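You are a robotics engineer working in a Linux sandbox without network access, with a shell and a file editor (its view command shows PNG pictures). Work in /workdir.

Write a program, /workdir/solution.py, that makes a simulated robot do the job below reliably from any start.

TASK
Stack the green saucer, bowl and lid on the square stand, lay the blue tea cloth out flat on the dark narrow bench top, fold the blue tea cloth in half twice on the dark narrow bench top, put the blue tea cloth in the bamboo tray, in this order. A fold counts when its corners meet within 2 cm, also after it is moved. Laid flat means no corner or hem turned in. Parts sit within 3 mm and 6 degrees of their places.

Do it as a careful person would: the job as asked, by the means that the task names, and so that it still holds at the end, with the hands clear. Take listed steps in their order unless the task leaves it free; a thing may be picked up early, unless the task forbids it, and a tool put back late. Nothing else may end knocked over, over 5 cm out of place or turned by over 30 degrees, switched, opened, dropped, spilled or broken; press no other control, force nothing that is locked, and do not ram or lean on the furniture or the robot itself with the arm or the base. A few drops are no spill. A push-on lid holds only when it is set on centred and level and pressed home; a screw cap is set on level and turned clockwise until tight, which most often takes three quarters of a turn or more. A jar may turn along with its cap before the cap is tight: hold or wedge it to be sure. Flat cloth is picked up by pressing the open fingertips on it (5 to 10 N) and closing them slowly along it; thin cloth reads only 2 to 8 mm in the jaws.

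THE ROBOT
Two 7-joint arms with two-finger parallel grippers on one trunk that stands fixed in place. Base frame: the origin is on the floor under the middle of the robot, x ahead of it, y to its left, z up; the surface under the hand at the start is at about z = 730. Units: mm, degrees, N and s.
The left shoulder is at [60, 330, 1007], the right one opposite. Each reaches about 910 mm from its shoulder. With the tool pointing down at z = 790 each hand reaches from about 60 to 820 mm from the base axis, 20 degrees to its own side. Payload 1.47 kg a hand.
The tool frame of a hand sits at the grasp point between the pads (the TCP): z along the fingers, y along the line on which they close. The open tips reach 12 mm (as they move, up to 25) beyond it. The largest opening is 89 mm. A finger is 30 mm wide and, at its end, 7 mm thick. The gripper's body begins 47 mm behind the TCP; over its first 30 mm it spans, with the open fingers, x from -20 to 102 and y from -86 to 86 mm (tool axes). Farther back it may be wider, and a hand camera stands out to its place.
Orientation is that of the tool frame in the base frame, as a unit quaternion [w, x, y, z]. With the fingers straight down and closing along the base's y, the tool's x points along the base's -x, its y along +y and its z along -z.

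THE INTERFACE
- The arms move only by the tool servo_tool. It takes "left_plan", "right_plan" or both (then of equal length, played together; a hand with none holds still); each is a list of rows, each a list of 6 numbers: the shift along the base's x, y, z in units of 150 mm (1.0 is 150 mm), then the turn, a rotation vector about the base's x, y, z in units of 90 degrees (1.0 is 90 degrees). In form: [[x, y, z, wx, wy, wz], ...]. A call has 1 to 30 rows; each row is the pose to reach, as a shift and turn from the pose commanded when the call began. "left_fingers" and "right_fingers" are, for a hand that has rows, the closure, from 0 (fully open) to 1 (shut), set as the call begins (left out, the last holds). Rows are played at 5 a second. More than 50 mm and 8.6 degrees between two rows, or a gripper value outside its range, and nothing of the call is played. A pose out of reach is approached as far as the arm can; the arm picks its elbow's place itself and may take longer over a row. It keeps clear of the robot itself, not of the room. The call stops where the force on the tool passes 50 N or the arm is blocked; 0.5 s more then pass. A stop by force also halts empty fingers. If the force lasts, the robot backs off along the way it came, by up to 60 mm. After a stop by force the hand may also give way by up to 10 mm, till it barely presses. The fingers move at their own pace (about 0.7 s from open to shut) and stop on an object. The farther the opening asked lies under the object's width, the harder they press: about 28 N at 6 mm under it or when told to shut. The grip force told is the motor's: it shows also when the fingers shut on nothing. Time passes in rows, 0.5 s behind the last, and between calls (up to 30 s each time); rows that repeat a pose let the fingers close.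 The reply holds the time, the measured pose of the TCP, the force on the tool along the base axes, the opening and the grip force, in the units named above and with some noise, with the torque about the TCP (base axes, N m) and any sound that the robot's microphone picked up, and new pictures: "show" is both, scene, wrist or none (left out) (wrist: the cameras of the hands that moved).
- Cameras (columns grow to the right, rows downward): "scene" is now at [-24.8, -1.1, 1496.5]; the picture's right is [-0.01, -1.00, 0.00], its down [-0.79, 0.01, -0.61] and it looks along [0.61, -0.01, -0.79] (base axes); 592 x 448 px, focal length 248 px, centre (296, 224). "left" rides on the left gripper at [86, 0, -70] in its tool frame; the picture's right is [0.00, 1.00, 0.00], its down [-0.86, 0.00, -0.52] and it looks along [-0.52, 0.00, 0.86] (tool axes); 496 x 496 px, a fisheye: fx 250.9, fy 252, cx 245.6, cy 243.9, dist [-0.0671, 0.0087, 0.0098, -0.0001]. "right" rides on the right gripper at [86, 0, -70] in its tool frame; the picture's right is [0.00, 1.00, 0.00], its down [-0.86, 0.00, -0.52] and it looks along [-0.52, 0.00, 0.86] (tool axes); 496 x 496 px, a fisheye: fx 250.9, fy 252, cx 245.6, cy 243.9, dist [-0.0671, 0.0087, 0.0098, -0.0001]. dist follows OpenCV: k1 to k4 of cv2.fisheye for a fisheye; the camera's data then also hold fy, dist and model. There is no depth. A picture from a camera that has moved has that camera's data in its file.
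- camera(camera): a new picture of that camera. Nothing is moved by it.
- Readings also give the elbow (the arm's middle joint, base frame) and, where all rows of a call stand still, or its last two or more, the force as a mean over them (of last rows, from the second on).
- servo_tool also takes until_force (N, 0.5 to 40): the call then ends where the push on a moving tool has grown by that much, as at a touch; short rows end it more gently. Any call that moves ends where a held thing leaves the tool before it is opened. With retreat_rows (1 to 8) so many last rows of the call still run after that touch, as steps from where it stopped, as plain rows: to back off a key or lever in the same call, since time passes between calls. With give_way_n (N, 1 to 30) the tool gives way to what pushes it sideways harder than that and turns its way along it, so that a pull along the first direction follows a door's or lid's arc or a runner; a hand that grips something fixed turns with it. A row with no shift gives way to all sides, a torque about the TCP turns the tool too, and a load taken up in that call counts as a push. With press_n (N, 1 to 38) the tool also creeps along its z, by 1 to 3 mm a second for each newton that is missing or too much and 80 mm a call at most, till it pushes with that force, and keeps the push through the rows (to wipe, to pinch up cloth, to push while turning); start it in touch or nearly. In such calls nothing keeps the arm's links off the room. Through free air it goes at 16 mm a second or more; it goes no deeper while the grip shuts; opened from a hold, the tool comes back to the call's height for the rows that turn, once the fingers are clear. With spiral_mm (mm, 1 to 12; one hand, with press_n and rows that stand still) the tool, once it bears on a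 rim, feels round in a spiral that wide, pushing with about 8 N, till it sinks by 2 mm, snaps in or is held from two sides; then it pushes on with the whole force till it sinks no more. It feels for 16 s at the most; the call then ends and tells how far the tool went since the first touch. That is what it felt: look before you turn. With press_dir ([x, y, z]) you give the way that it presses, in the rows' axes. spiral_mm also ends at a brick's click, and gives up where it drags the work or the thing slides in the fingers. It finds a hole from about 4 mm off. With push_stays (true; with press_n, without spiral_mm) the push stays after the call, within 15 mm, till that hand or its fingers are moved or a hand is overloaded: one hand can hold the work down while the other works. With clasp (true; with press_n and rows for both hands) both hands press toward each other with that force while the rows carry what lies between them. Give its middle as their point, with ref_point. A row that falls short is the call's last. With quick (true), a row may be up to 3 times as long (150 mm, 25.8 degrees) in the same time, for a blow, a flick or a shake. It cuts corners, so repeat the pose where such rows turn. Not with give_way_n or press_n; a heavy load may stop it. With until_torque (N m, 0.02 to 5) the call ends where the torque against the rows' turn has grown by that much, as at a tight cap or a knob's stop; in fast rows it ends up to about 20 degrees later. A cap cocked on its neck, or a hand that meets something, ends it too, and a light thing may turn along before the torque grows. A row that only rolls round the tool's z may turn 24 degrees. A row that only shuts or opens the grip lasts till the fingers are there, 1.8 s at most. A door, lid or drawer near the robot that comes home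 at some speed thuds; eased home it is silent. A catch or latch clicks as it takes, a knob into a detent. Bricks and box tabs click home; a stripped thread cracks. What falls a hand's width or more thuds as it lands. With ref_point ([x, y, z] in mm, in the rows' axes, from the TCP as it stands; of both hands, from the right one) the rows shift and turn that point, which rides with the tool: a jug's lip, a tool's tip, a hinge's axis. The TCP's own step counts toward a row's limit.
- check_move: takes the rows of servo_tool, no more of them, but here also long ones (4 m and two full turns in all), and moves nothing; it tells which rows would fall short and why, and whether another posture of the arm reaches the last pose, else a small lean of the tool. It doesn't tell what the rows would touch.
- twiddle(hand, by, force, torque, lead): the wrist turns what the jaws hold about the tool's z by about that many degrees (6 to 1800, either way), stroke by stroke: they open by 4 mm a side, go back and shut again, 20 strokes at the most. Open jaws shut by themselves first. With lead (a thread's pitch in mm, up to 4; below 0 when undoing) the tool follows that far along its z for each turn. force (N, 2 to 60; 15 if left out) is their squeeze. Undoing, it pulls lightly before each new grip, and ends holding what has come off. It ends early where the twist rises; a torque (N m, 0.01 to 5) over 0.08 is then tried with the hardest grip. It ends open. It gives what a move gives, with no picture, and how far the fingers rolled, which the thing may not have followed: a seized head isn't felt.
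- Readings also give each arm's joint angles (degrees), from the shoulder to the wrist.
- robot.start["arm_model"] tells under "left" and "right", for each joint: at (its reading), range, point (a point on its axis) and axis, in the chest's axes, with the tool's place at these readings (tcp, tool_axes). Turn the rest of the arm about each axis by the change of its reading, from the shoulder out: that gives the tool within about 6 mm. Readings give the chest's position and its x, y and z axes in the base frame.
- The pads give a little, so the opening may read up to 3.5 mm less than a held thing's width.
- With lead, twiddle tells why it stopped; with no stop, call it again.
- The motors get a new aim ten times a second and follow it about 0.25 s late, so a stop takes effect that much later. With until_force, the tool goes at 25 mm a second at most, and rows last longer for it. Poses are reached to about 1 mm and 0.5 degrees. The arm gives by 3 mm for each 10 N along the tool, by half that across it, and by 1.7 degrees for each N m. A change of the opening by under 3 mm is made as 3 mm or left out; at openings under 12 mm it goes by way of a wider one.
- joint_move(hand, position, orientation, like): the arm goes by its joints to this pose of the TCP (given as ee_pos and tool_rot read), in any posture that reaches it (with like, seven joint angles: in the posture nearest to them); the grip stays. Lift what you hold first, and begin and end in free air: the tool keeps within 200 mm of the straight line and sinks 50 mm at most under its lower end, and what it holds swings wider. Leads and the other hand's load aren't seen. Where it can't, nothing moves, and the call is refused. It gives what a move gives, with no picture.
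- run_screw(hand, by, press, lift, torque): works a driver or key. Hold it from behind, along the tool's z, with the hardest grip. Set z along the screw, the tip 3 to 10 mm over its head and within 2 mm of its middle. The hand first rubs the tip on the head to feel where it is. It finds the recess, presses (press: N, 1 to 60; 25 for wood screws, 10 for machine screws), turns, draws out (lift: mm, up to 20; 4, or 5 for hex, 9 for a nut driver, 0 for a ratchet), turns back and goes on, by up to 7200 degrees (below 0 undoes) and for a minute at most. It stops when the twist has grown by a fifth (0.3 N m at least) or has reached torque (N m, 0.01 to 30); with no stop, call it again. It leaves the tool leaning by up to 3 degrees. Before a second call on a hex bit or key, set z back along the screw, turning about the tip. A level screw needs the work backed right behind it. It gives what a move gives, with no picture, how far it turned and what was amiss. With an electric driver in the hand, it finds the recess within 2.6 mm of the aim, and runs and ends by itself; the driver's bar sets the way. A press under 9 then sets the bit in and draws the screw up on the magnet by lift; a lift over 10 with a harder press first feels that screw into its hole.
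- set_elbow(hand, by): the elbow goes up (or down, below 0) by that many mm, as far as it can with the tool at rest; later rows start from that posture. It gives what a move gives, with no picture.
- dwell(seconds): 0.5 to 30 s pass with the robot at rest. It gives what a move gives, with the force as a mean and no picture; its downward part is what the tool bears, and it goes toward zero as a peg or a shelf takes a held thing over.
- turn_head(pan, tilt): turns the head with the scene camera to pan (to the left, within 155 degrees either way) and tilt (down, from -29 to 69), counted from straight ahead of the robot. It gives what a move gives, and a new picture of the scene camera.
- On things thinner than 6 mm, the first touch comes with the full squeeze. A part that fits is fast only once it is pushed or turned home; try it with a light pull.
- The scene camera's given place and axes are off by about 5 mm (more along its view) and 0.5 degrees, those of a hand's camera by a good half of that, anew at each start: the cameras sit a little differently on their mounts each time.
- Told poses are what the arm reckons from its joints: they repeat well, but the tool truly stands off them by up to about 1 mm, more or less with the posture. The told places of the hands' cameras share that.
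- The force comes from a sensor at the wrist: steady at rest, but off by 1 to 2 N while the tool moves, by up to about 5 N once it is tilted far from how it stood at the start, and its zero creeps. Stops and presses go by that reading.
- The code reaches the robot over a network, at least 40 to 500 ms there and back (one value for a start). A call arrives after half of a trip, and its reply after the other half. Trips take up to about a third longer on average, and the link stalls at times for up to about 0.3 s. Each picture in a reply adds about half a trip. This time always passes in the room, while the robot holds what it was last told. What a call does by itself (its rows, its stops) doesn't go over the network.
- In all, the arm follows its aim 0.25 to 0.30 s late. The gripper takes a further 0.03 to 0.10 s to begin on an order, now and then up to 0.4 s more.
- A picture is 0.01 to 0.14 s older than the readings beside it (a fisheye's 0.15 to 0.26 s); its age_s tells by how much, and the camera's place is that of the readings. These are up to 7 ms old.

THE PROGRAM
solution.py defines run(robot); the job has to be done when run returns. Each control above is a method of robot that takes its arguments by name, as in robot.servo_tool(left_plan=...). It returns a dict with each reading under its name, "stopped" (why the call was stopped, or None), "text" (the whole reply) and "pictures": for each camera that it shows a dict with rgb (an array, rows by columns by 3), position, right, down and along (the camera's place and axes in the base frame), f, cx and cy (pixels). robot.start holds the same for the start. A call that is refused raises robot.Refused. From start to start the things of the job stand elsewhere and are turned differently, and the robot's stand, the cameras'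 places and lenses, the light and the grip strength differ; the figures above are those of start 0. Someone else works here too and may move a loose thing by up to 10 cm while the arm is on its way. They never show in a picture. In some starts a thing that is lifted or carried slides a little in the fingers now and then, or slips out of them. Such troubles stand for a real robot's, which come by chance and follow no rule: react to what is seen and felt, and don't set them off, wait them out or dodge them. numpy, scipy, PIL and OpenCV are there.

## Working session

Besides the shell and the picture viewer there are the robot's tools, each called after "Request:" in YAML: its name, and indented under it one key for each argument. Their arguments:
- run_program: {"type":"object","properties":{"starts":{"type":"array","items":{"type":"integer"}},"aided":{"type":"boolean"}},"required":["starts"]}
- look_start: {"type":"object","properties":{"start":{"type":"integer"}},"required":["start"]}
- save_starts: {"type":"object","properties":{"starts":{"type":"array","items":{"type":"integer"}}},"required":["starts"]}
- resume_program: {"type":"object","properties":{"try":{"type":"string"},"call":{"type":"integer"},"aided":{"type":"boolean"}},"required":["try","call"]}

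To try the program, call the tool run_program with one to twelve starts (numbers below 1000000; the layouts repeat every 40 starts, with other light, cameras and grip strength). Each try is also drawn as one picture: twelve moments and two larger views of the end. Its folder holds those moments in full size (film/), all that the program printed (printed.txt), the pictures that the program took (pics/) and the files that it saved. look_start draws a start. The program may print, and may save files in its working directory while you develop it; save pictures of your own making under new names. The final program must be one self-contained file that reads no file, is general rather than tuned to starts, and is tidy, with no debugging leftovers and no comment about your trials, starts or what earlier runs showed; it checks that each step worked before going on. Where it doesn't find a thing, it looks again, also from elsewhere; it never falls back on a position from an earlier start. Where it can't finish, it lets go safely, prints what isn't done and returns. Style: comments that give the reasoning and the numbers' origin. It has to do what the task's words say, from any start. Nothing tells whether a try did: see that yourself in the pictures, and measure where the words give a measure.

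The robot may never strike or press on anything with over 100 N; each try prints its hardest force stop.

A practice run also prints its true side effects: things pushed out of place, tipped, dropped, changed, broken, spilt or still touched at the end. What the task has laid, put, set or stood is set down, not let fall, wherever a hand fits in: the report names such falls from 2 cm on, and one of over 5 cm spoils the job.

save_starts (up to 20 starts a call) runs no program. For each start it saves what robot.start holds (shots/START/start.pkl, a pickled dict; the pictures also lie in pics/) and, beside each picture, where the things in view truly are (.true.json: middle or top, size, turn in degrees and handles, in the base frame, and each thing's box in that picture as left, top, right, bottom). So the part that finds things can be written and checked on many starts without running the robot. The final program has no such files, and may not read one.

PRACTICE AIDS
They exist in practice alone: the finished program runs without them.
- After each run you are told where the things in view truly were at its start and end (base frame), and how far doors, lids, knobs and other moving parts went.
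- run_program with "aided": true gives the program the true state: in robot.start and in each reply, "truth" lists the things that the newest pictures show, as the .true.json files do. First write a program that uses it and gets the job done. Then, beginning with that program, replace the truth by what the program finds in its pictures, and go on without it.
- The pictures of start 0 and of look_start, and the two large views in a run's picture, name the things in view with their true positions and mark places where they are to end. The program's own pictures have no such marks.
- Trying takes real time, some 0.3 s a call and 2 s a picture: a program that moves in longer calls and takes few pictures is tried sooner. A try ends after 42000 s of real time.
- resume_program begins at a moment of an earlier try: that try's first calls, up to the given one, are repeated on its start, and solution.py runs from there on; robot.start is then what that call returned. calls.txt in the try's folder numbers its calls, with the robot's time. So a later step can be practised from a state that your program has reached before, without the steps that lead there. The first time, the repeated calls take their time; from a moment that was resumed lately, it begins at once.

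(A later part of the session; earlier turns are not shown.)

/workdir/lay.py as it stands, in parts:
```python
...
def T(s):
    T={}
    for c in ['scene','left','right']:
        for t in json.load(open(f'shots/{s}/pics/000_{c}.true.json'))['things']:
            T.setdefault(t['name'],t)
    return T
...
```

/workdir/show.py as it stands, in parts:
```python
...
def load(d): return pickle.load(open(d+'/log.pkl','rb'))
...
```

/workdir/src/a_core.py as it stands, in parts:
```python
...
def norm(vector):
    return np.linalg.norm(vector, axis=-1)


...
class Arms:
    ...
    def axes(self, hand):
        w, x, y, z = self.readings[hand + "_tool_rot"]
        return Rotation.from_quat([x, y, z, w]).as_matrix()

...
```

View /workdir/v/a.png

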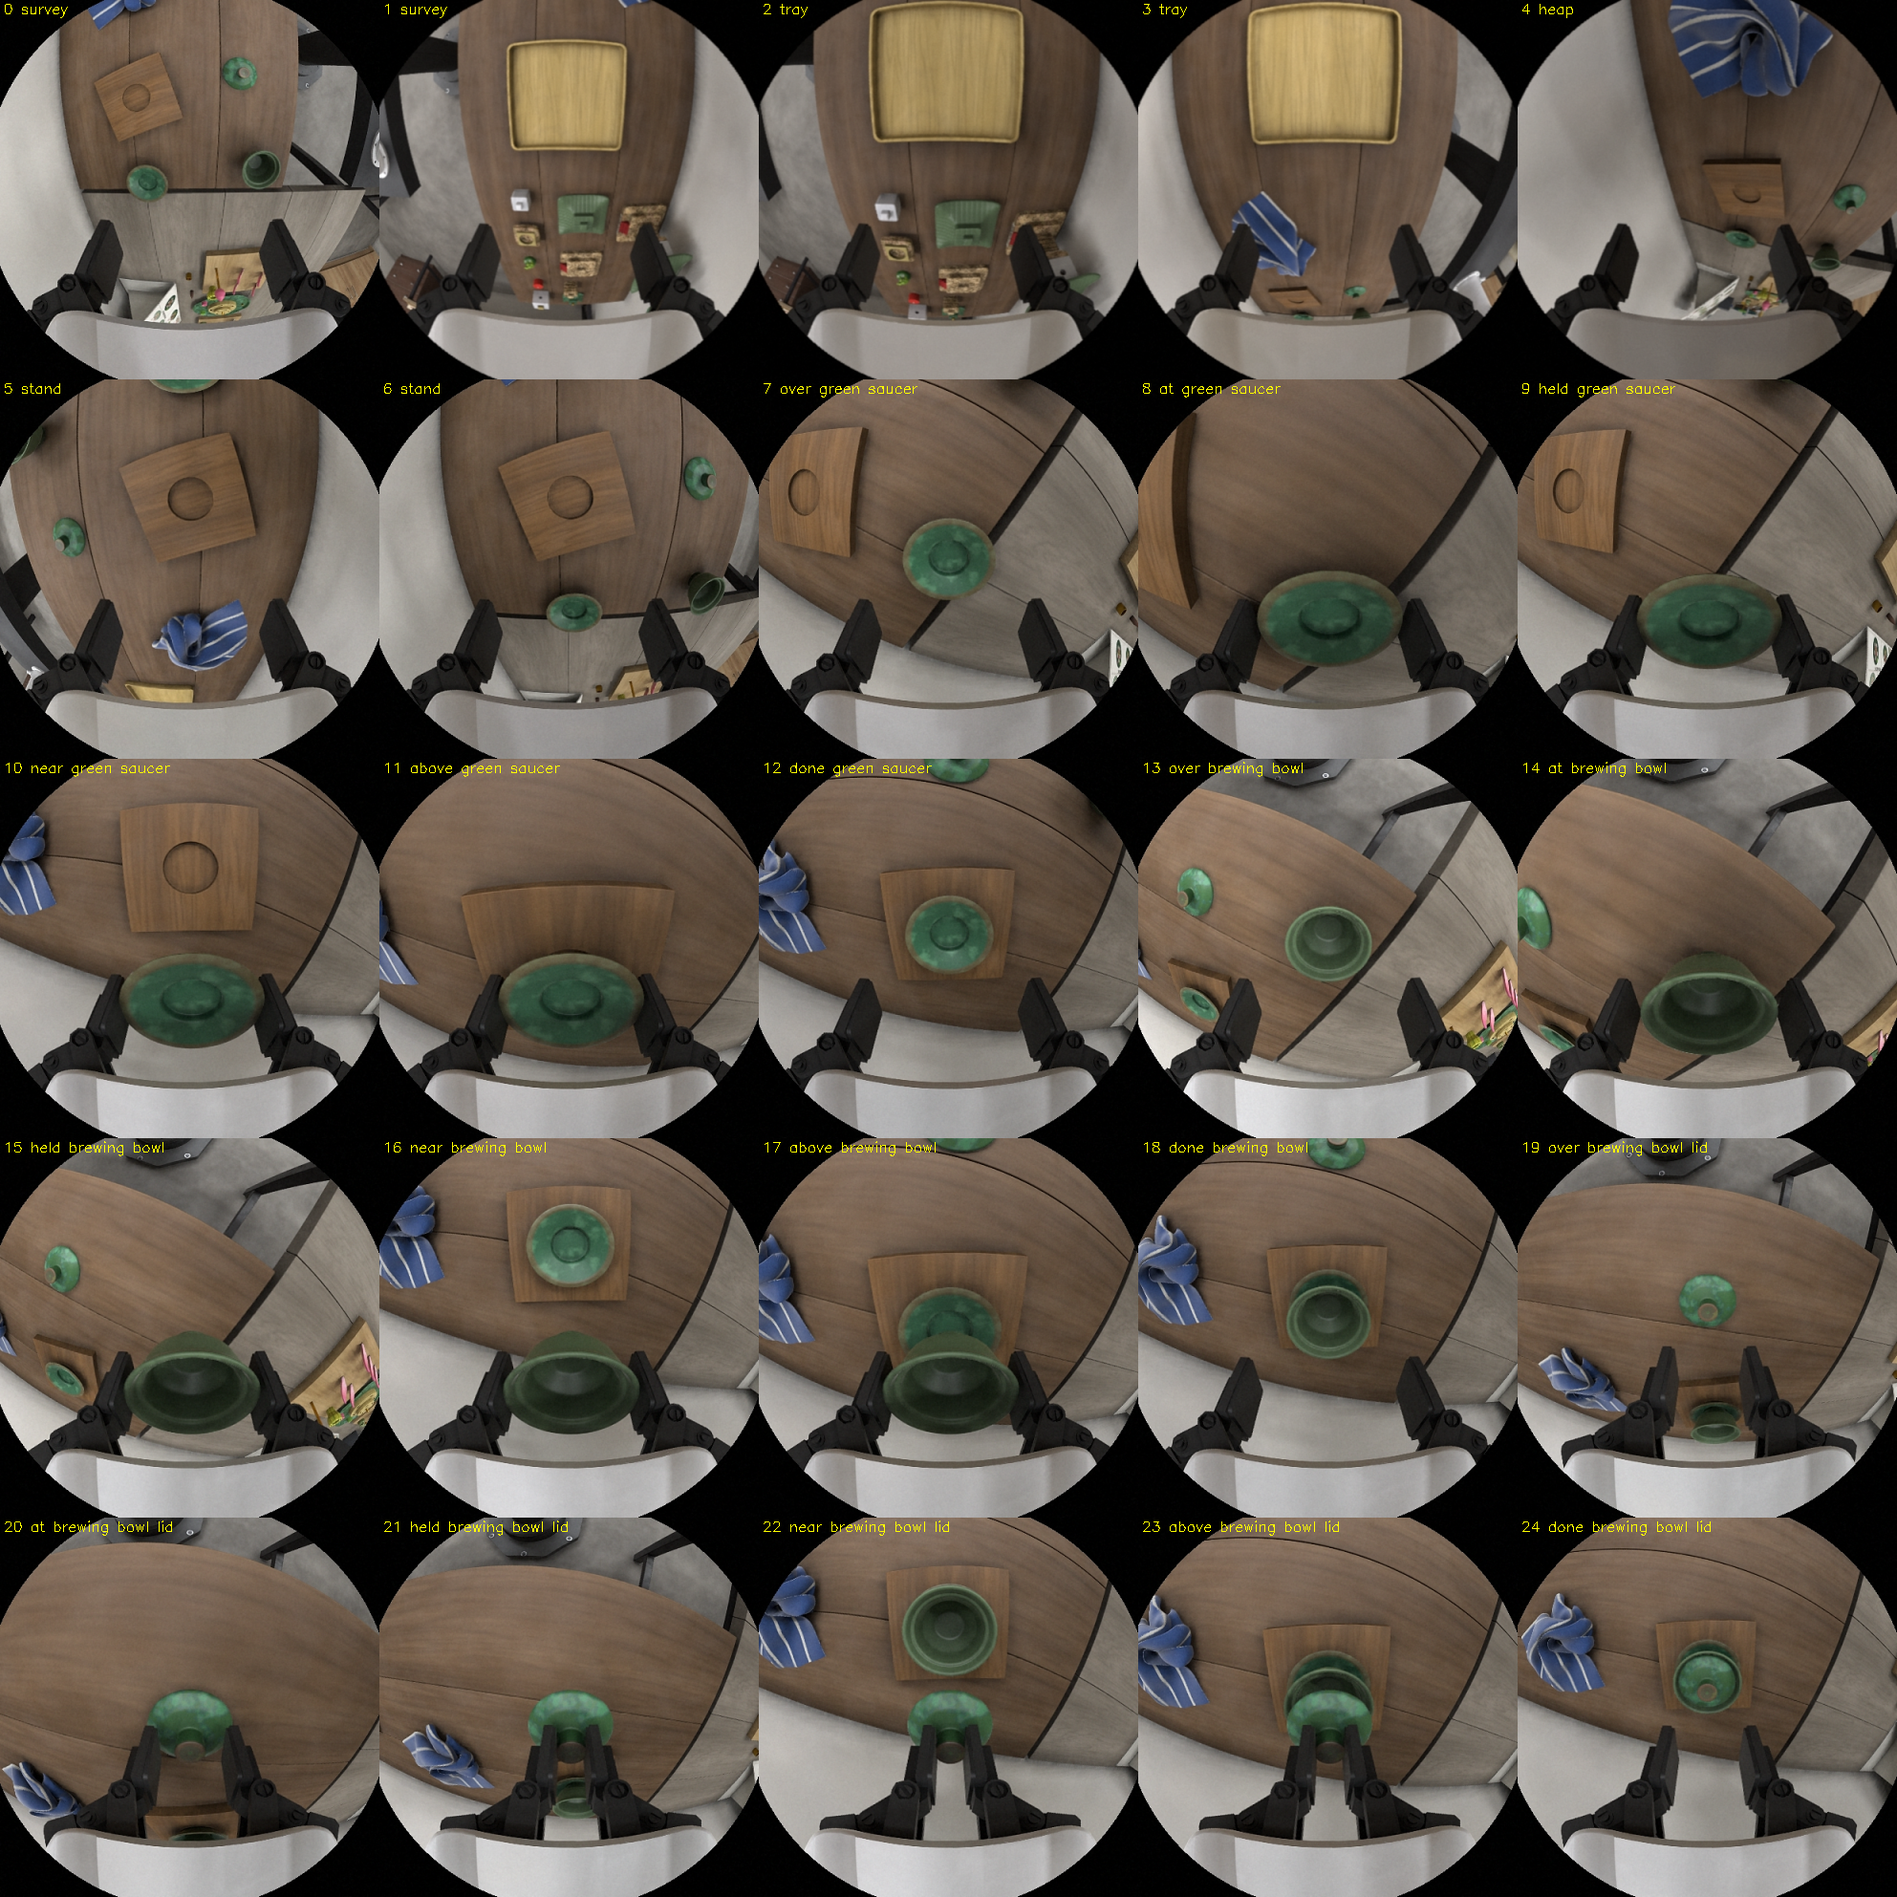

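```bash
cd /workdir; cat > src/b_view.py <<'EOF'


# ---------------------------------------------------------------- pictures

class View:
    """One picture with the place it was taken from.

    `offset` is how far the camera sits off its told place, along its own axes.
    """

    def __init__(self, picture, offset=(0.0, 0.0, 0.0)):
        self.picture = picture
        self.rgb = np.asarray(picture["rgb"], np.float32)
        self.axes = np.array([picture["right"], picture["down"], picture["along"]], float)
        self.place = np.array(picture["position"], float) + np.asarray(offset) @ self.axes

    def project(self, points):
        """Pixels (column, row) of base-frame points."""
        pic = self.picture
        ray = (np.asarray(points, float) - self.place) @ self.axes.T
        if pic.get("dist") is None:
            scale = 1 / np.maximum(ray[..., 2], 1e-3)
        else:
            across = np.maximum(norm(ray[..., :2]), 1e-9)
            angle = np.arctan2(across, ray[..., 2])
            bent = np.minimum(angle, 1.3)   # the lens polynomial means nothing outside the picture
            scale = angle * np.polyval([*pic["dist"][::-1], 1.0], bent ** 2) / across
        return np.stack([pic["cx"] + pic["f"] * ray[..., 0] * scale,
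                         pic["cy"] + pic.get("fy", pic["f"]) * ray[..., 1] * scale], -1)

    def sample(self, points, image=None):
        """Colours at an array (rows, columns, 3) of points."""
        pixels = self.project(points).astype(np.float32)
        return cv2.remap(self.rgb if image is None else image, pixels[..., 0], pixels[..., 1], cv2.INTER_LINEAR)
EOF
cat > t3.py <<'EOF'
exec(open('src/a_core.py').read()+open('src/b_view.py').read())
import pickle,json
from lay import T
np.set_printoptions(precision=2,suppress=True,linewidth=200)
def col(V,c,z,r0,r1):
    a=np.linspace(0,6.28,24)[:,None]; r=np.linspace(r0,r1,5)[None]
    P=np.stack([c[0]+r*np.cos(a),c[1]+r*np.sin(a),z+0*r*a],-1); return np.median(V.sample(P).reshape(-1,3),0)
def lc(c): c=np.log(c+4); return '%3.0f %5.2f %5.2f'%(np.exp(c.mean()),c[0]-c[1],c[2]-c[1])
for s in range(0,40,2):
    S=pickle.load(open(f'shots/{s}/start.pkl','rb')); t=T(s)
    V=View(S['pictures']['left']); W=View(S['pictures']['right'])
    st=np.array(t['square brewing stand']['centre']); b=t['dark narrow bench top']['top']
    print('%2d'%s,'body',lc(np.median(V.rgb[440:470,200:300].reshape(-1,3),0)),'|bench',lc(col(V,st,730,95,110)),'|stand',lc(col(V,st,744,28,50)),'|sauc',lc(col(V,t['green saucer']['centre'],745,5,28)),'|bowl',lc(col(V,t['brewing bowl']['centre'],777,5,30)),
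      '||bench',lc(col(W,[b[0]-120,b[1]+200],730,10,60)),'|tray',lc(col(W,t['bamboo tray']['centre'],735,10,70)),'|cloth',lc(col(W,t['blue tea cloth']['centre'],750,5,40)))
print(S['pictures']['scene'].keys(),S['pictures']['left'].keys())
EOF
python3 t3.py
```

```text
 0 body 183  0.00  0.01 |bench  85  0.21 -0.24 |stand  90  0.26 -0.35 |sauc  71 -0.44 -0.27 |bowl  66 -0.18 -0.24 ||bench  77  0.23 -0.23 |tray 154  0.15 -0.43 |cloth  87 -0.20  0.43
 2 body 141  0.04 -0.01 |bench  67  0.25 -0.26 |stand  70  0.31 -0.38 |sauc  33  0.07 -0.05 |bowl  43 -0.17 -0.31 ||bench  84  0.25 -0.23 |tray 138  0.18 -0.47 |cloth  78 -0.21  0.41
 4 body 172  0.00  0.03 |bench  76  0.20 -0.18 |stand  78  0.26 -0.29 |sauc  59 -0.48 -0.23 |bowl  48 -0.18 -0.18 ||bench  99  0.17 -0.16 |tray 147  0.13 -0.40 |cloth  79 -0.26  0.37
 6 body 151  0.02  0.01 |bench  71  0.23 -0.24 |stand  73  0.31 -0.35 |sauc  55 -0.41 -0.26 |bowl  51 -0.18 -0.28 ||bench  71  0.24 -0.23 |tray 138  0.16 -0.44 |cloth  76 -0.13  0.34
 8 body 167  0.00  0.03 |bench  83  0.18 -0.18 |stand  88  0.24 -0.26 |sauc  61 -0.47 -0.24 |bowl  50 -0.17 -0.21 ||bench  92  0.16 -0.17 |tray 153  0.11 -0.40 |cloth  84 -0.28  0.45
10 body 160  0.04  0.00 |bench  77  0.24 -0.23 |stand  77  0.31 -0.35 |sauc  60 -0.41 -0.27 |bowl  54 -0.17 -0.28 ||bench  84  0.17 -0.16 |tray 147  0.12 -0.39 |cloth  73 -0.18  0.32
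12 body 167 -0.01  0.02 |bench  78  0.20 -0.22 |stand  83  0.26 -0.34 |sauc  68 -0.48 -0.28 |bowl  48 -0.19 -0.23 ||bench  86  0.22 -0.25 |tray 129  0.15 -0.48 |cloth  72 -0.26  0.39
14 body 178  0.02  0.02 |bench  74  0.22 -0.20 |stand  79  0.28 -0.32 |sauc  56 -0.46 -0.27 |bowl  49 -0.17 -0.25 ||bench  99  0.15 -0.13 |tray 142  0.12 -0.39 |cloth  79 -0.31  0.44
16 body 214  0.00  0.00 |bench  95  0.20 -0.21 |stand  99  0.26 -0.33 |sauc  68 -0.43 -0.26 |bowl  62 -0.16 -0.23 ||bench  89  0.20 -0.20 |tray 145  0.15 -0.44 |cloth  73 -0.28  0.40
18 body 180  0.02  0.00 |bench  81  0.23 -0.24 |stand  86  0.29 -0.36 |sauc  73 -0.42 -0.26 |bowl  54 -0.17 -0.29 ||bench  87  0.25 -0.25 |tray 137  0.18 -0.49 |cloth  71 -0.20  0.33
20 body 189 -0.03  0.03 |bench  85  0.17 -0.20 |stand  88  0.23 -0.32 |sauc  72 -0.49 -0.25 |bowl  56 -0.20 -0.21 ||bench  99  0.22 -0.22 |tray 161  0.16 -0.45 |cloth  87 -0.23  0.39
22 body 150  0.01  0.00 |bench  74  0.21 -0.23 |stand  71  0.27 -0.36 |sauc  65 -0.47 -0.28 |bowl  52 -0.18 -0.28 ||bench  87  0.20 -0.22 |tray 139  0.14 -0.45 |cloth  78 -0.28  0.41
24 body 169  0.00  0.02 |bench  83  0.18 -0.21 |stand  86  0.26 -0.32 |sauc  65 -0.46 -0.24 |bowl  53 -0.20 -0.24 ||bench  81  0.21 -0.22 |tray 136  0.16 -0.46 |cloth  67 -0.21  0.39
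26 body 183 -0.03  0.04 |bench  79  0.17 -0.17 |stand  80  0.22 -0.28 |sauc  68 -0.49 -0.21 |bowl  65 -0.16 -0.17 ||bench  91  0.21 -0.19 |tray 154  0.16 -0.42 |cloth  75 -0.16  0.40
28 body 165  0.02  0.00 |bench  77  0.23 -0.21 |stand  75  0.28 -0.35 |sauc  61 -0.45 -0.28 |bowl  52 -0.15 -0.23 ||bench  79  0.23 -0.20 |tray 136  0.18 -0.43 |cloth  70 -0.21  0.35
30 body 172  0.04 -0.02 |bench  76  0.24 -0.25 |stand  79  0.31 -0.38 |sauc  61 -0.42 -0.30 |bowl  53 -0.16 -0.29 ||bench  76  0.24 -0.23 |tray 131  0.17 -0.45 |cloth  33  0.08 -0.08
32 body 173  0.03 -0.02 |bench  77  0.24 -0.26 |stand  81  0.30 -0.39 |sauc  66 -0.43 -0.30 |bowl  41 -0.14 -0.31 ||bench  80  0.18 -0.22 |tray 148  0.12 -0.42 |cloth  76 -0.23  0.35
34 body 191 -0.02  0.03 |bench  90  0.17 -0.18 |stand  94  0.23 -0.30 |sauc  65 -0.47 -0.23 |bowl  64 -0.20 -0.20 ||bench  87  0.22 -0.19 |tray 145  0.16 -0.42 |cloth  75 -0.25  0.38
36 body 191 -0.02  0.05 |bench  77  0.18 -0.20 |stand  82  0.25 -0.31 |sauc  64 -0.49 -0.23 |bowl  48 -0.20 -0.20 ||bench  86  0.18 -0.20 |tray 145  0.12 -0.43 |cloth  75 -0.24  0.42
38 body 164  0.02  0.00 |bench  72  0.23 -0.26 |stand  77  0.29 -0.36 |sauc  62 -0.44 -0.27 |bowl  53 -0.17 -0.28 ||bench  75  0.21 -0.21 |tray 140  0.14 -0.43 |cloth  81 -0.20  0.39
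dict_keys(['position', 'right', 'down', 'along', 'f', 'cx', 'cy', 'age_s', 'rgb']) dict_keys(['position', 'right', 'down', 'along', 'f', 'cx', 'cy', 'fy', 'dist', 'model', 'age_s', 'rgb'])
```

```bash
cd /workdir; ls; ls src dev runs; cat src/a_core.py
```

```text
dev
kin.py
last.sh
lay.py
mont.py
pics
pr.sh
runs
shots
show.py
sm.sh
solution.py
src
start0
t2.py
t3.py
tab.py
v
dev:
base0.py
c1.py
e1.py
e10.py
e11.py
e12.py
e13.py
e14.py
e15.py
e16.py
e17.py
e18.py
e19.py
e2.py
e3.py
e4.py
e5.py
e6.py
e7.py
e8.py
e9.py

runs:
002_start1
004_start1
005_start1
006_start1
007_start1
008_start1
009_start1
010_start1
011_start1
012_start1
013_start1
014_start1
015_start1
016_start1
017_start1
018_start1
019_start1
020_start1
021_start1
022_start1
023_start1
024_start1
025_start1
026_start0
026_start14

src:
a_core.py
b_view.py
z_log.py
"""Stack a tea set, then spread, fold and put away a tea cloth.

Lengths are in mm, angles in degrees and forces in N, all in the base frame.
"""
import cv2
import numpy as np
from scipy import ndimage
from scipy.optimize import least_squares
from scipy.spatial.transform import Rotation

HANDS = ("left", "right")
SIDE = {"left": 1, "right": -1}
SHOULDER = {"left": np.array([60.0, 330.0]), "right": np.array([60.0, -330.0])}
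BENCH_Z = 730.0
BENCH_DEPTH = 428.0         # a wall rises behind the far edge
MAX_GAP = 89.0
TIP = 25.0                  # nearly shut fingertips end this far beyond the TCP
UPRIGHT_REACH = 700.0       # from the shoulder with the tool upright: 649 of arm + 76 of wrist, less a reserve
WRIST_HEIGHT = 272.0        # from the fingertips back to the wrist's bend


class Failed(Exception):
    """A step could not be done; the message says which and why."""


def unit(angle):
    """Level unit vector at this bearing."""
    return np.array([np.cos(np.radians(angle)), np.sin(np.radians(angle))])


def bearing(vector):
    return float(np.degrees(np.arctan2(vector[1], vector[0])))


def wrap(angle, period=360.0):
    return (angle + period / 2) % period - period / 2


def norm(vector):
    return np.linalg.norm(vector, axis=-1)


# ---------------------------------------------------------------- moving the arms

def pose(xy, z, yaw, lean=(0.0, 0.0)):
    """A hand's pose: the point between the fingertips, the yaw and the lean.

    At yaw 0 the jaws close along y and the camera is on the robot's side. Yaw
    is not wrapped, so a move turns the way that the last joint allows. Lean is
    a level vector: where the fingers point, and by how many degrees.
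    """
    return np.array([xy[0], xy[1], z, yaw, lean[0], lean[1]], float)


def raised(p, by):
    return p + [0, 0, by, 0, 0, 0]


def axes_of(p):
    """The tool's axes, as columns, at this pose."""
    turn = Rotation.from_rotvec([p[5], -p[4], 0], degrees=True) * Rotation.from_euler("z", p[3], degrees=True)
    return turn.as_matrix() @ np.diag([-1.0, 1.0, -1.0])


def tcp_of(p):
    return p[:3] - TIP * axes_of(p)[:, 2]


def yaw_range(hand, xy):
    """Yaws that the last joint allows: all but those that point the camera at the shoulder."""
    out = bearing(np.asarray(xy) - SHOULDER[hand])
    return (out + 12, out + 348) if hand == "left" else (out - 348, out - 12)


def lean_to_reach(hand, xy, z=BENCH_Z):
    """The least outward lean that brings this point into reach."""
    out = np.asarray(xy) - SHOULDER[hand]
    # A raised wrist leaves less of the arm's 649 mm for the level reach.
    lost = 649 - np.sqrt(max(649 ** 2 - (z + WRIST_HEIGHT - 1007) ** 2, 0))
    missing = max(norm(out) + lost - UPRIGHT_REACH, 0)
    return out / norm(out) * np.degrees(np.arcsin(min(missing / (WRIST_HEIGHT - 25), 0.6)))


class Arms:
    """Moves the hands through lists of poses and keeps the newest readings."""

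    def __init__(self, robot):
        self.robot = robot
        self.readings = dict(robot.start)
        self.at = {}
        for hand in HANDS:
            # The last joint's sign tells at which end of its range the hand starts.
            wound = self.readings[hand + "_joint angles"][6] > 0
            self.at[hand] = pose((0, 0), 0, 360.0 * SIDE[hand] * wound)
            self.sync(hand)

    def gap(self, hand):
        return self.readings[hand + "_finger_gap"]

    def push(self, hand):
        """Upward force on the tool."""
        return self.readings[hand + "_contact_force"][2]

    def axes(self, hand):
        w, x, y, z = self.readings[hand + "_tool_rot"]
        return Rotation.from_quat([x, y, z, w]).as_matrix()

    def measured(self, hand):
        axes = self.axes(hand)
        level = axes[:2, 2]
        lean = level / max(norm(level), 1e-9) * np.degrees(np.arccos(np.clip(-axes[2, 2], -1, 1)))
        upright = Rotation.from_rotvec([lean[1], -lean[0], 0], degrees=True).inv().as_matrix() @ axes
        yaw = self.at[hand][3] + wrap(bearing(-upright[:2, 0]) - self.at[hand][3])
        tip = np.array(self.readings[hand + "_ee_pos"]) + TIP * axes[:, 2]
        return pose(tip, tip[2], yaw, lean)

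    def sync(self, hand):
        self.at[hand] = self.measured(hand)

    def _rows(self, ways, step):
        """Cut the ways into rows within the limits of 50 mm and 8.6 degrees, the hands in step."""
        rows = {hand: [] for hand in ways}
        last = {hand: self.at[hand] for hand in ways}
        for targets in zip(*ways.values()):
            count = 1
            for hand, target in zip(ways, targets):
                change = target - last[hand]
                turn = abs(change[3]) + norm(change[4:])
                count = max(count, np.ceil(norm(change[:3]) / step), np.ceil(turn / 8.2))
            for hand, target in zip(ways, targets):
                rows[hand] += list(np.linspace(last[hand], target, int(count) + 1)[1:])
                last[hand] = target
        return rows

    def _plan(self, hand, rows):
        origin, axes = tcp_of(self.at[hand]), axes_of(self.at[hand])
        return [[*((tcp_of(p) - origin) / 150).tolist(),
                 *(Rotation.from_matrix(axes_of(p) @ axes.T).as_rotvec(degrees=True) / 90).tolist()] for p in rows]

    def move(self, ways, step=40.0, gap=None, hold=0, **options):
        """Play {hand: [poses]} at `step` mm a row. Returns why it ended early, or None."""
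        rows = self._rows(ways, step)
        rows = {hand: r + r[-1:] * hold for hand, r in rows.items()}
        while any(rows.values()):
            # A rotation vector can't tell a turn of over half a circle, so long turns take more calls.
            count = min(sum(abs(p[3] - self.at[hand][3]) < 150 for p in r[:30]) for hand, r in rows.items())
            call = dict(options)
            for hand in rows:
                call[hand + "_plan"] = self._plan(hand, rows[hand][:count])
                if gap is not None:
                    call[hand + "_fingers"] = float(np.clip(1 - gap / MAX_GAP, 0, 1))
            reply = self.robot.servo_tool(**call)
            self.readings.update(reply)
            gap = None
            trouble = reply["stopped"] or ("out of reach" if "out of reach" in reply["text"] else None)
            for hand in rows:
                self.at[hand], rows[hand] = rows[hand][count - 1], rows[hand][count:]
                if trouble or "press_n" in options:
                    self.sync(hand)
            if trouble:
                return trouble
        return None

    def go(self, hand, *poses, **options):
        return self.move({hand: list(poses)}, **options)

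    def stay(self, hands, rows, **options):
        return self.move({hand: [self.at[hand]] for hand in hands}, hold=rows - 1, **options)

    def settle_posture(self, hand, target, like):
        """Go to a pose by the joints, so that all later moves begin from a known elbow and wrist."""
        x, y, z, w = Rotation.from_matrix(axes_of(target)).as_quat()
        self.readings.update(self.robot.joint_move(
            hand=hand, position=tcp_of(target).tolist(), orientation=[w, x, y, z], like=like))
        self.at[hand] = target
        self.sync(hand)
```

```bash
cd /workdir; cat src/b_view.py; cat src/z_log.py; cat dev/c1.py; cat show.py; cat lay.py; cat sm.sh last.sh pr.sh
```

```text
# ---------------------------------------------------------------- pictures

class View:
    """One picture with the place it was taken from.

    `offset` is how far the camera sits off its told place, along its own axes.
    """

    def __init__(self, picture, offset=(0.0, 0.0, 0.0)):
        self.picture = picture
        self.rgb = np.asarray(picture["rgb"], np.float32)
        self.axes = np.array([picture["right"], picture["down"], picture["along"]], float)
        self.place = np.array(picture["position"], float) + np.asarray(offset) @ self.axes

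    def project(self, points):
        """Pixels (column, row) of base-frame points."""
        pic = self.picture
        ray = (np.asarray(points, float) - self.place) @ self.axes.T
        if pic.get("dist") is None:
            scale = 1 / np.maximum(ray[..., 2], 1e-3)
        else:
            across = np.maximum(norm(ray[..., :2]), 1e-9)
            angle = np.arctan2(across, ray[..., 2])
            bent = np.minimum(angle, 1.3)   # the lens polynomial means nothing outside the picture
            scale = angle * np.polyval([*pic["dist"][::-1], 1.0], bent ** 2) / across
        return np.stack([pic["cx"] + pic["f"] * ray[..., 0] * scale,
                         pic["cy"] + pic.get("fy", pic["f"]) * ray[..., 1] * scale], -1)

    def sample(self, points, image=None):
        """Colours at an array (rows, columns, 3) of points."""
        pixels = self.project(points).astype(np.float32)
        return cv2.remap(self.rgb if image is None else image, pixels[..., 0], pixels[..., 1], cv2.INTER_LINEAR)


# ================= development only =================
import pickle, time as _time
LOG = []
def truth(rep):
    t = rep.get('truth') or []
    if isinstance(t, dict): t = t.get('things', t)
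    return {x['name']: x for x in t}
TRUE = {}
class Spy:
    def __init__(s, robot):
        s._r = robot; s.start = robot.start; s.Refused = robot.Refused; s.n = 0; s.state = dict(robot.start)
        TRUE.update(truth(robot.start))
    def __getattr__(s, name):
        f = getattr(s._r, name)
        def g(**kw):
            rep = f(**kw); s.n += 1
            s.state.update({k: v for k, v in rep.items() if k != 'pictures'})
            TRUE.update(truth(rep))
            bad = [l for l in rep.get('text', '').split('\n') if 'out of reach' in l]
            if name != 'check_move' and (rep.get('stopped') or bad): print('   [%d] %s' % (s.n, str(rep.get('stopped') or bad[0])[:170]))
            if rep.get('pictures'):
                LOG.append(dict(n=s.n, tag=TAG[0], pictures=rep['pictures'], truth=truth(rep), state={k: v for k, v in s.state.items() if k.startswith(('left_', 'right_', 'clock'))}))
            return rep
        return g
TAG = ['']
def save_log(): pickle.dump(LOG, open('log.pkl', 'wb'))
def run(robot):
    t0=_time.time()
    robot=Spy(robot); A=Arms(robot)
    T=dict(TRUE); b=T['dark narrow bench top']['top']; edge=b[0]-214
    def cam(h,tag):
        TAG[0]=tag; robot.camera(camera=h)
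    A.move({h:[pose((350,SIDE[h]*280),1000,A.at[h][3])] for h in HANDS})
    for h in HANDS: A.settle_posture(h,pose((380,SIDE[h]*330),1000,90*SIDE[h]),[20,-20,-20,120,-10,75,-90])
    print([A.readings[h+'_joint angles'] for h in HANDS])
    mx=min(edge+190,640)
    A.move({'left':[pose((mx,b[1]+620),960,90)],'right':[pose((mx,b[1]-60),960,-90)]},hold=1)
    cam('left','survey'); cam('right','survey')
    T=dict(TRUE)
    tr=np.array(T['bamboo tray']['centre'][:2])
    for yaw in (-90,-270):
        p=tr+unit(yaw)*110; A.go('right',pose(p,885,yaw,lean_to_reach('right',p,885)),hold=1); cam('right','tray')
    c=np.array(T['blue tea cloth']['centre'][:2])
    p=c+unit(-270)*110; A.go('right',pose(p,885,-270,lean_to_reach('right',p,885)),hold=1); cam('right','heap')
    A.go('right',pose((380,-330),950,-180))
    h='left'
    st=np.array(T['square brewing stand']['centre'][:2])
    def look(xy,z,yaw,tag):
        p=xy+unit(yaw)*45; A.go(h,pose(p,z,yaw,lean_to_reach(h,p,z)),hold=1,gap=GAP[0]); cam(h,tag)
    GAP=[89]
    look(st,850,270,'stand'); look(st,850,90,'stand')
    for name,tipz,base,carry,gap in (('green saucer',724,None,22,89),('brewing bowl',745,None,42,89),('brewing bowl lid',747,None,80,40)):
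        c=np.array(TRUE[name]['centre'][:2]); GAP[0]=gap
        yaw=bearing(c-SHOULDER[h])+20 if norm(c-SHOULDER[h])>380 else 90
        yp=bearing(st-SHOULDER[h])+20
        A.go(h,pose(A.at[h][:2],860,A.at[h][3]))
        A.go(h,pose(c,860,yaw,lean_to_reach(h,c,860)),pose(c,tipz+75,yaw),hold=1,gap=gap); cam(h,'over '+name)
        A.go(h,pose(c,tipz,yaw),step=20,hold=1); cam(h,'at '+name)
        A.stay([h],5,gap=0); g=A.gap(h)
        A.go(h,pose(c,tipz+85,yaw),step=20,hold=1); cam(h,'held '+name)
        st=np.array(TRUE['square brewing stand']['centre'][:2])
        p=st+unit(yp)*60
        A.go(h,pose(p,tipz+95,yp,lean_to_reach(h,p,tipz+95)),step=25,hold=1); cam(h,'near '+name)
        A.go(h,pose(st,tipz+95,yp),pose(st,tipz+carry,yp),step=20,hold=1); cam(h,'above '+name)
        r=A.go(h,pose(st,tipz+carry-35,yp),step=1.5,until_force=4)
        z=A.at[h][2]; f=A.push(h)
        A.stay([h],4,gap=min(89,g+16))
        A.go(h,raised(A.at[h],80),hold=1,gap=gap); cam(h,'done '+name)
        t=TRUE[name]; print(name,'gap',g,'lift',round(z-tipz,1),f,t['centre'],t['tilt'],t['foot_top_z'],'stand',TRUE['square brewing stand']['centre'])
    save_log(); print(_time.time()-t0)
import sys,pickle,cv2,glob,numpy as np
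from mont import mont
def load(d): return pickle.load(open(d+'/log.pkl','rb'))
if __name__=='__main__':
    d=sys.argv[1]; L=load(d); sc=float(sys.argv[3]) if len(sys.argv)>3 else .7
    idx=eval(sys.argv[4]) if len(sys.argv)>4 else range(len(L))
    ims=[]
    for i in idx:
        for c,p in L[i]['pictures'].items():
            im=cv2.resize(np.ascontiguousarray(p['rgb'][:,:,::-1]),None,fx=sc,fy=sc,interpolation=cv2.INTER_AREA)
            cv2.putText(im,f"{i} {L[i]['tag']}",(3,14),0,.5,(0,255,255)); ims.append(im)
    cv2.imwrite('v/a.png',mont(ims,int(sys.argv[2])))
import json,numpy as np
def T(s):
    T={}
    for c in ['scene','left','right']:
        for t in json.load(open(f'shots/{s}/pics/000_{c}.true.json'))['things']:
            T.setdefault(t['name'],t)
    return T
def sq(c,half,yaw):
    a=np.radians(yaw+45+90*np.arange(4)); return np.array(c[:2])+half*2**.5*np.c_[np.cos(a),np.sin(a)]
def sep(A,B):
    best=-1e9
    for P,Q in((A,B),(B,A)):
        for i in range(4):
            e=P[(i+1)%4]-P[i]; n=np.array([e[1],-e[0]])/np.hypot(*e)
            best=max(best,((Q-P[i])@n).min())
    return best
if __name__=='__main__':
  import cv2
  from mont import mont
  ims=[]
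  for s in range(40):
    t=T(s); b=t['dark narrow bench top']['top']; tr=sq(t['bamboo tray']['centre'],95,0); st=sq(t['square brewing stand']['centre'],60,t['square brewing stand']['yaw'])
    res=[]
    for ths in ([0],range(-30,31,5)):
      best=(-1e9,)
      for th in ths:
        for x in np.arange(b[0]-85,b[0]+85,4):
            for y in np.arange(b[1]+200,b[1]+400,4):
                C=sq([x,y],134,th)
                m=min(C[:,0].min()-(b[0]-214),b[0]+214-C[:,0].max())
                if m<=best[0]: break
                m=min(m,sep(C,tr),sep(C,st))
                if m>best[0]: best=(round(m),x,y,th)
      res.append(tuple(float(v) for v in best))
    print(s,b[:2],res)
    im=np.full((230,330,3),60,np.uint8)
    def px(P): P=np.array(P); return np.int32(np.c_[(b[1]+740-P[:,1])/2.6,(b[0]+230-P[:,0])/2.6])
    cv2.fillPoly(im,[px([[b[0]-214,b[1]-200],[b[0]+214,b[1]-200],[b[0]+214,b[1]+725],[b[0]-214,b[1]+725]])],(40,70,110))
    cv2.fillPoly(im,[px(tr)],(90,190,210)); cv2.fillPoly(im,[px(st)],(50,110,180))
    cv2.polylines(im,[px(sq(res[0][1:3],134,0))],True,(255,200,100))
    for n,r in(('green saucer',40),('brewing bowl',36),('brewing bowl lid',30)):
        if n in t: cv2.circle(im,tuple(map(int,px([t[n]['centre']])[0])),int(r/2.6),(80,200,80),1)
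    c=t['blue tea cloth']; cv2.fillPoly(im,[px(c['corners'])],(180,90,40))
    for p in px(c['own_corners']): cv2.circle(im,tuple(map(int,p)),2,(255,255,255),-1)
    cv2.putText(im,f'{s} x{b[0]:.0f} m{res[0][0]:.0f}',(5,205),0,.6,(255,255,255))
    ims.append(im[:215])
  cv2.imwrite('v/a.png',mont(ims,6))
#!/bin/bash
./last.sh $1 ${2:-4}; python3 -c "
import cv2; im=cv2.imread('v/a.png'); cv2.imwrite('v/a.png',cv2.resize(im,None,fx=${3:-.7},fy=${3:-.7},interpolation=cv2.INTER_AREA))"
#!/bin/bash
# montage of the last N pictures of the newest run: last.sh N cols
d=$(ls -d runs/*_start* | sort -V | tail -1)
python3 mont.py v/a.png ${2:-3} $(ls $d/pics/*.png | tail -${1:-9})
echo $d
#!/bin/bash
d=$(ls -d runs/*_start* | sort -V | tail -1)
sed -E "s/'centre'.*'top_z'/top/; s/_contact_force/_F/g; s/\| (left|right)_mean force: \[[^]]*\] //g; s/_finger//g; s/\.0\b//g" $d/printed.txt | cut -c1-${1:-200}
```

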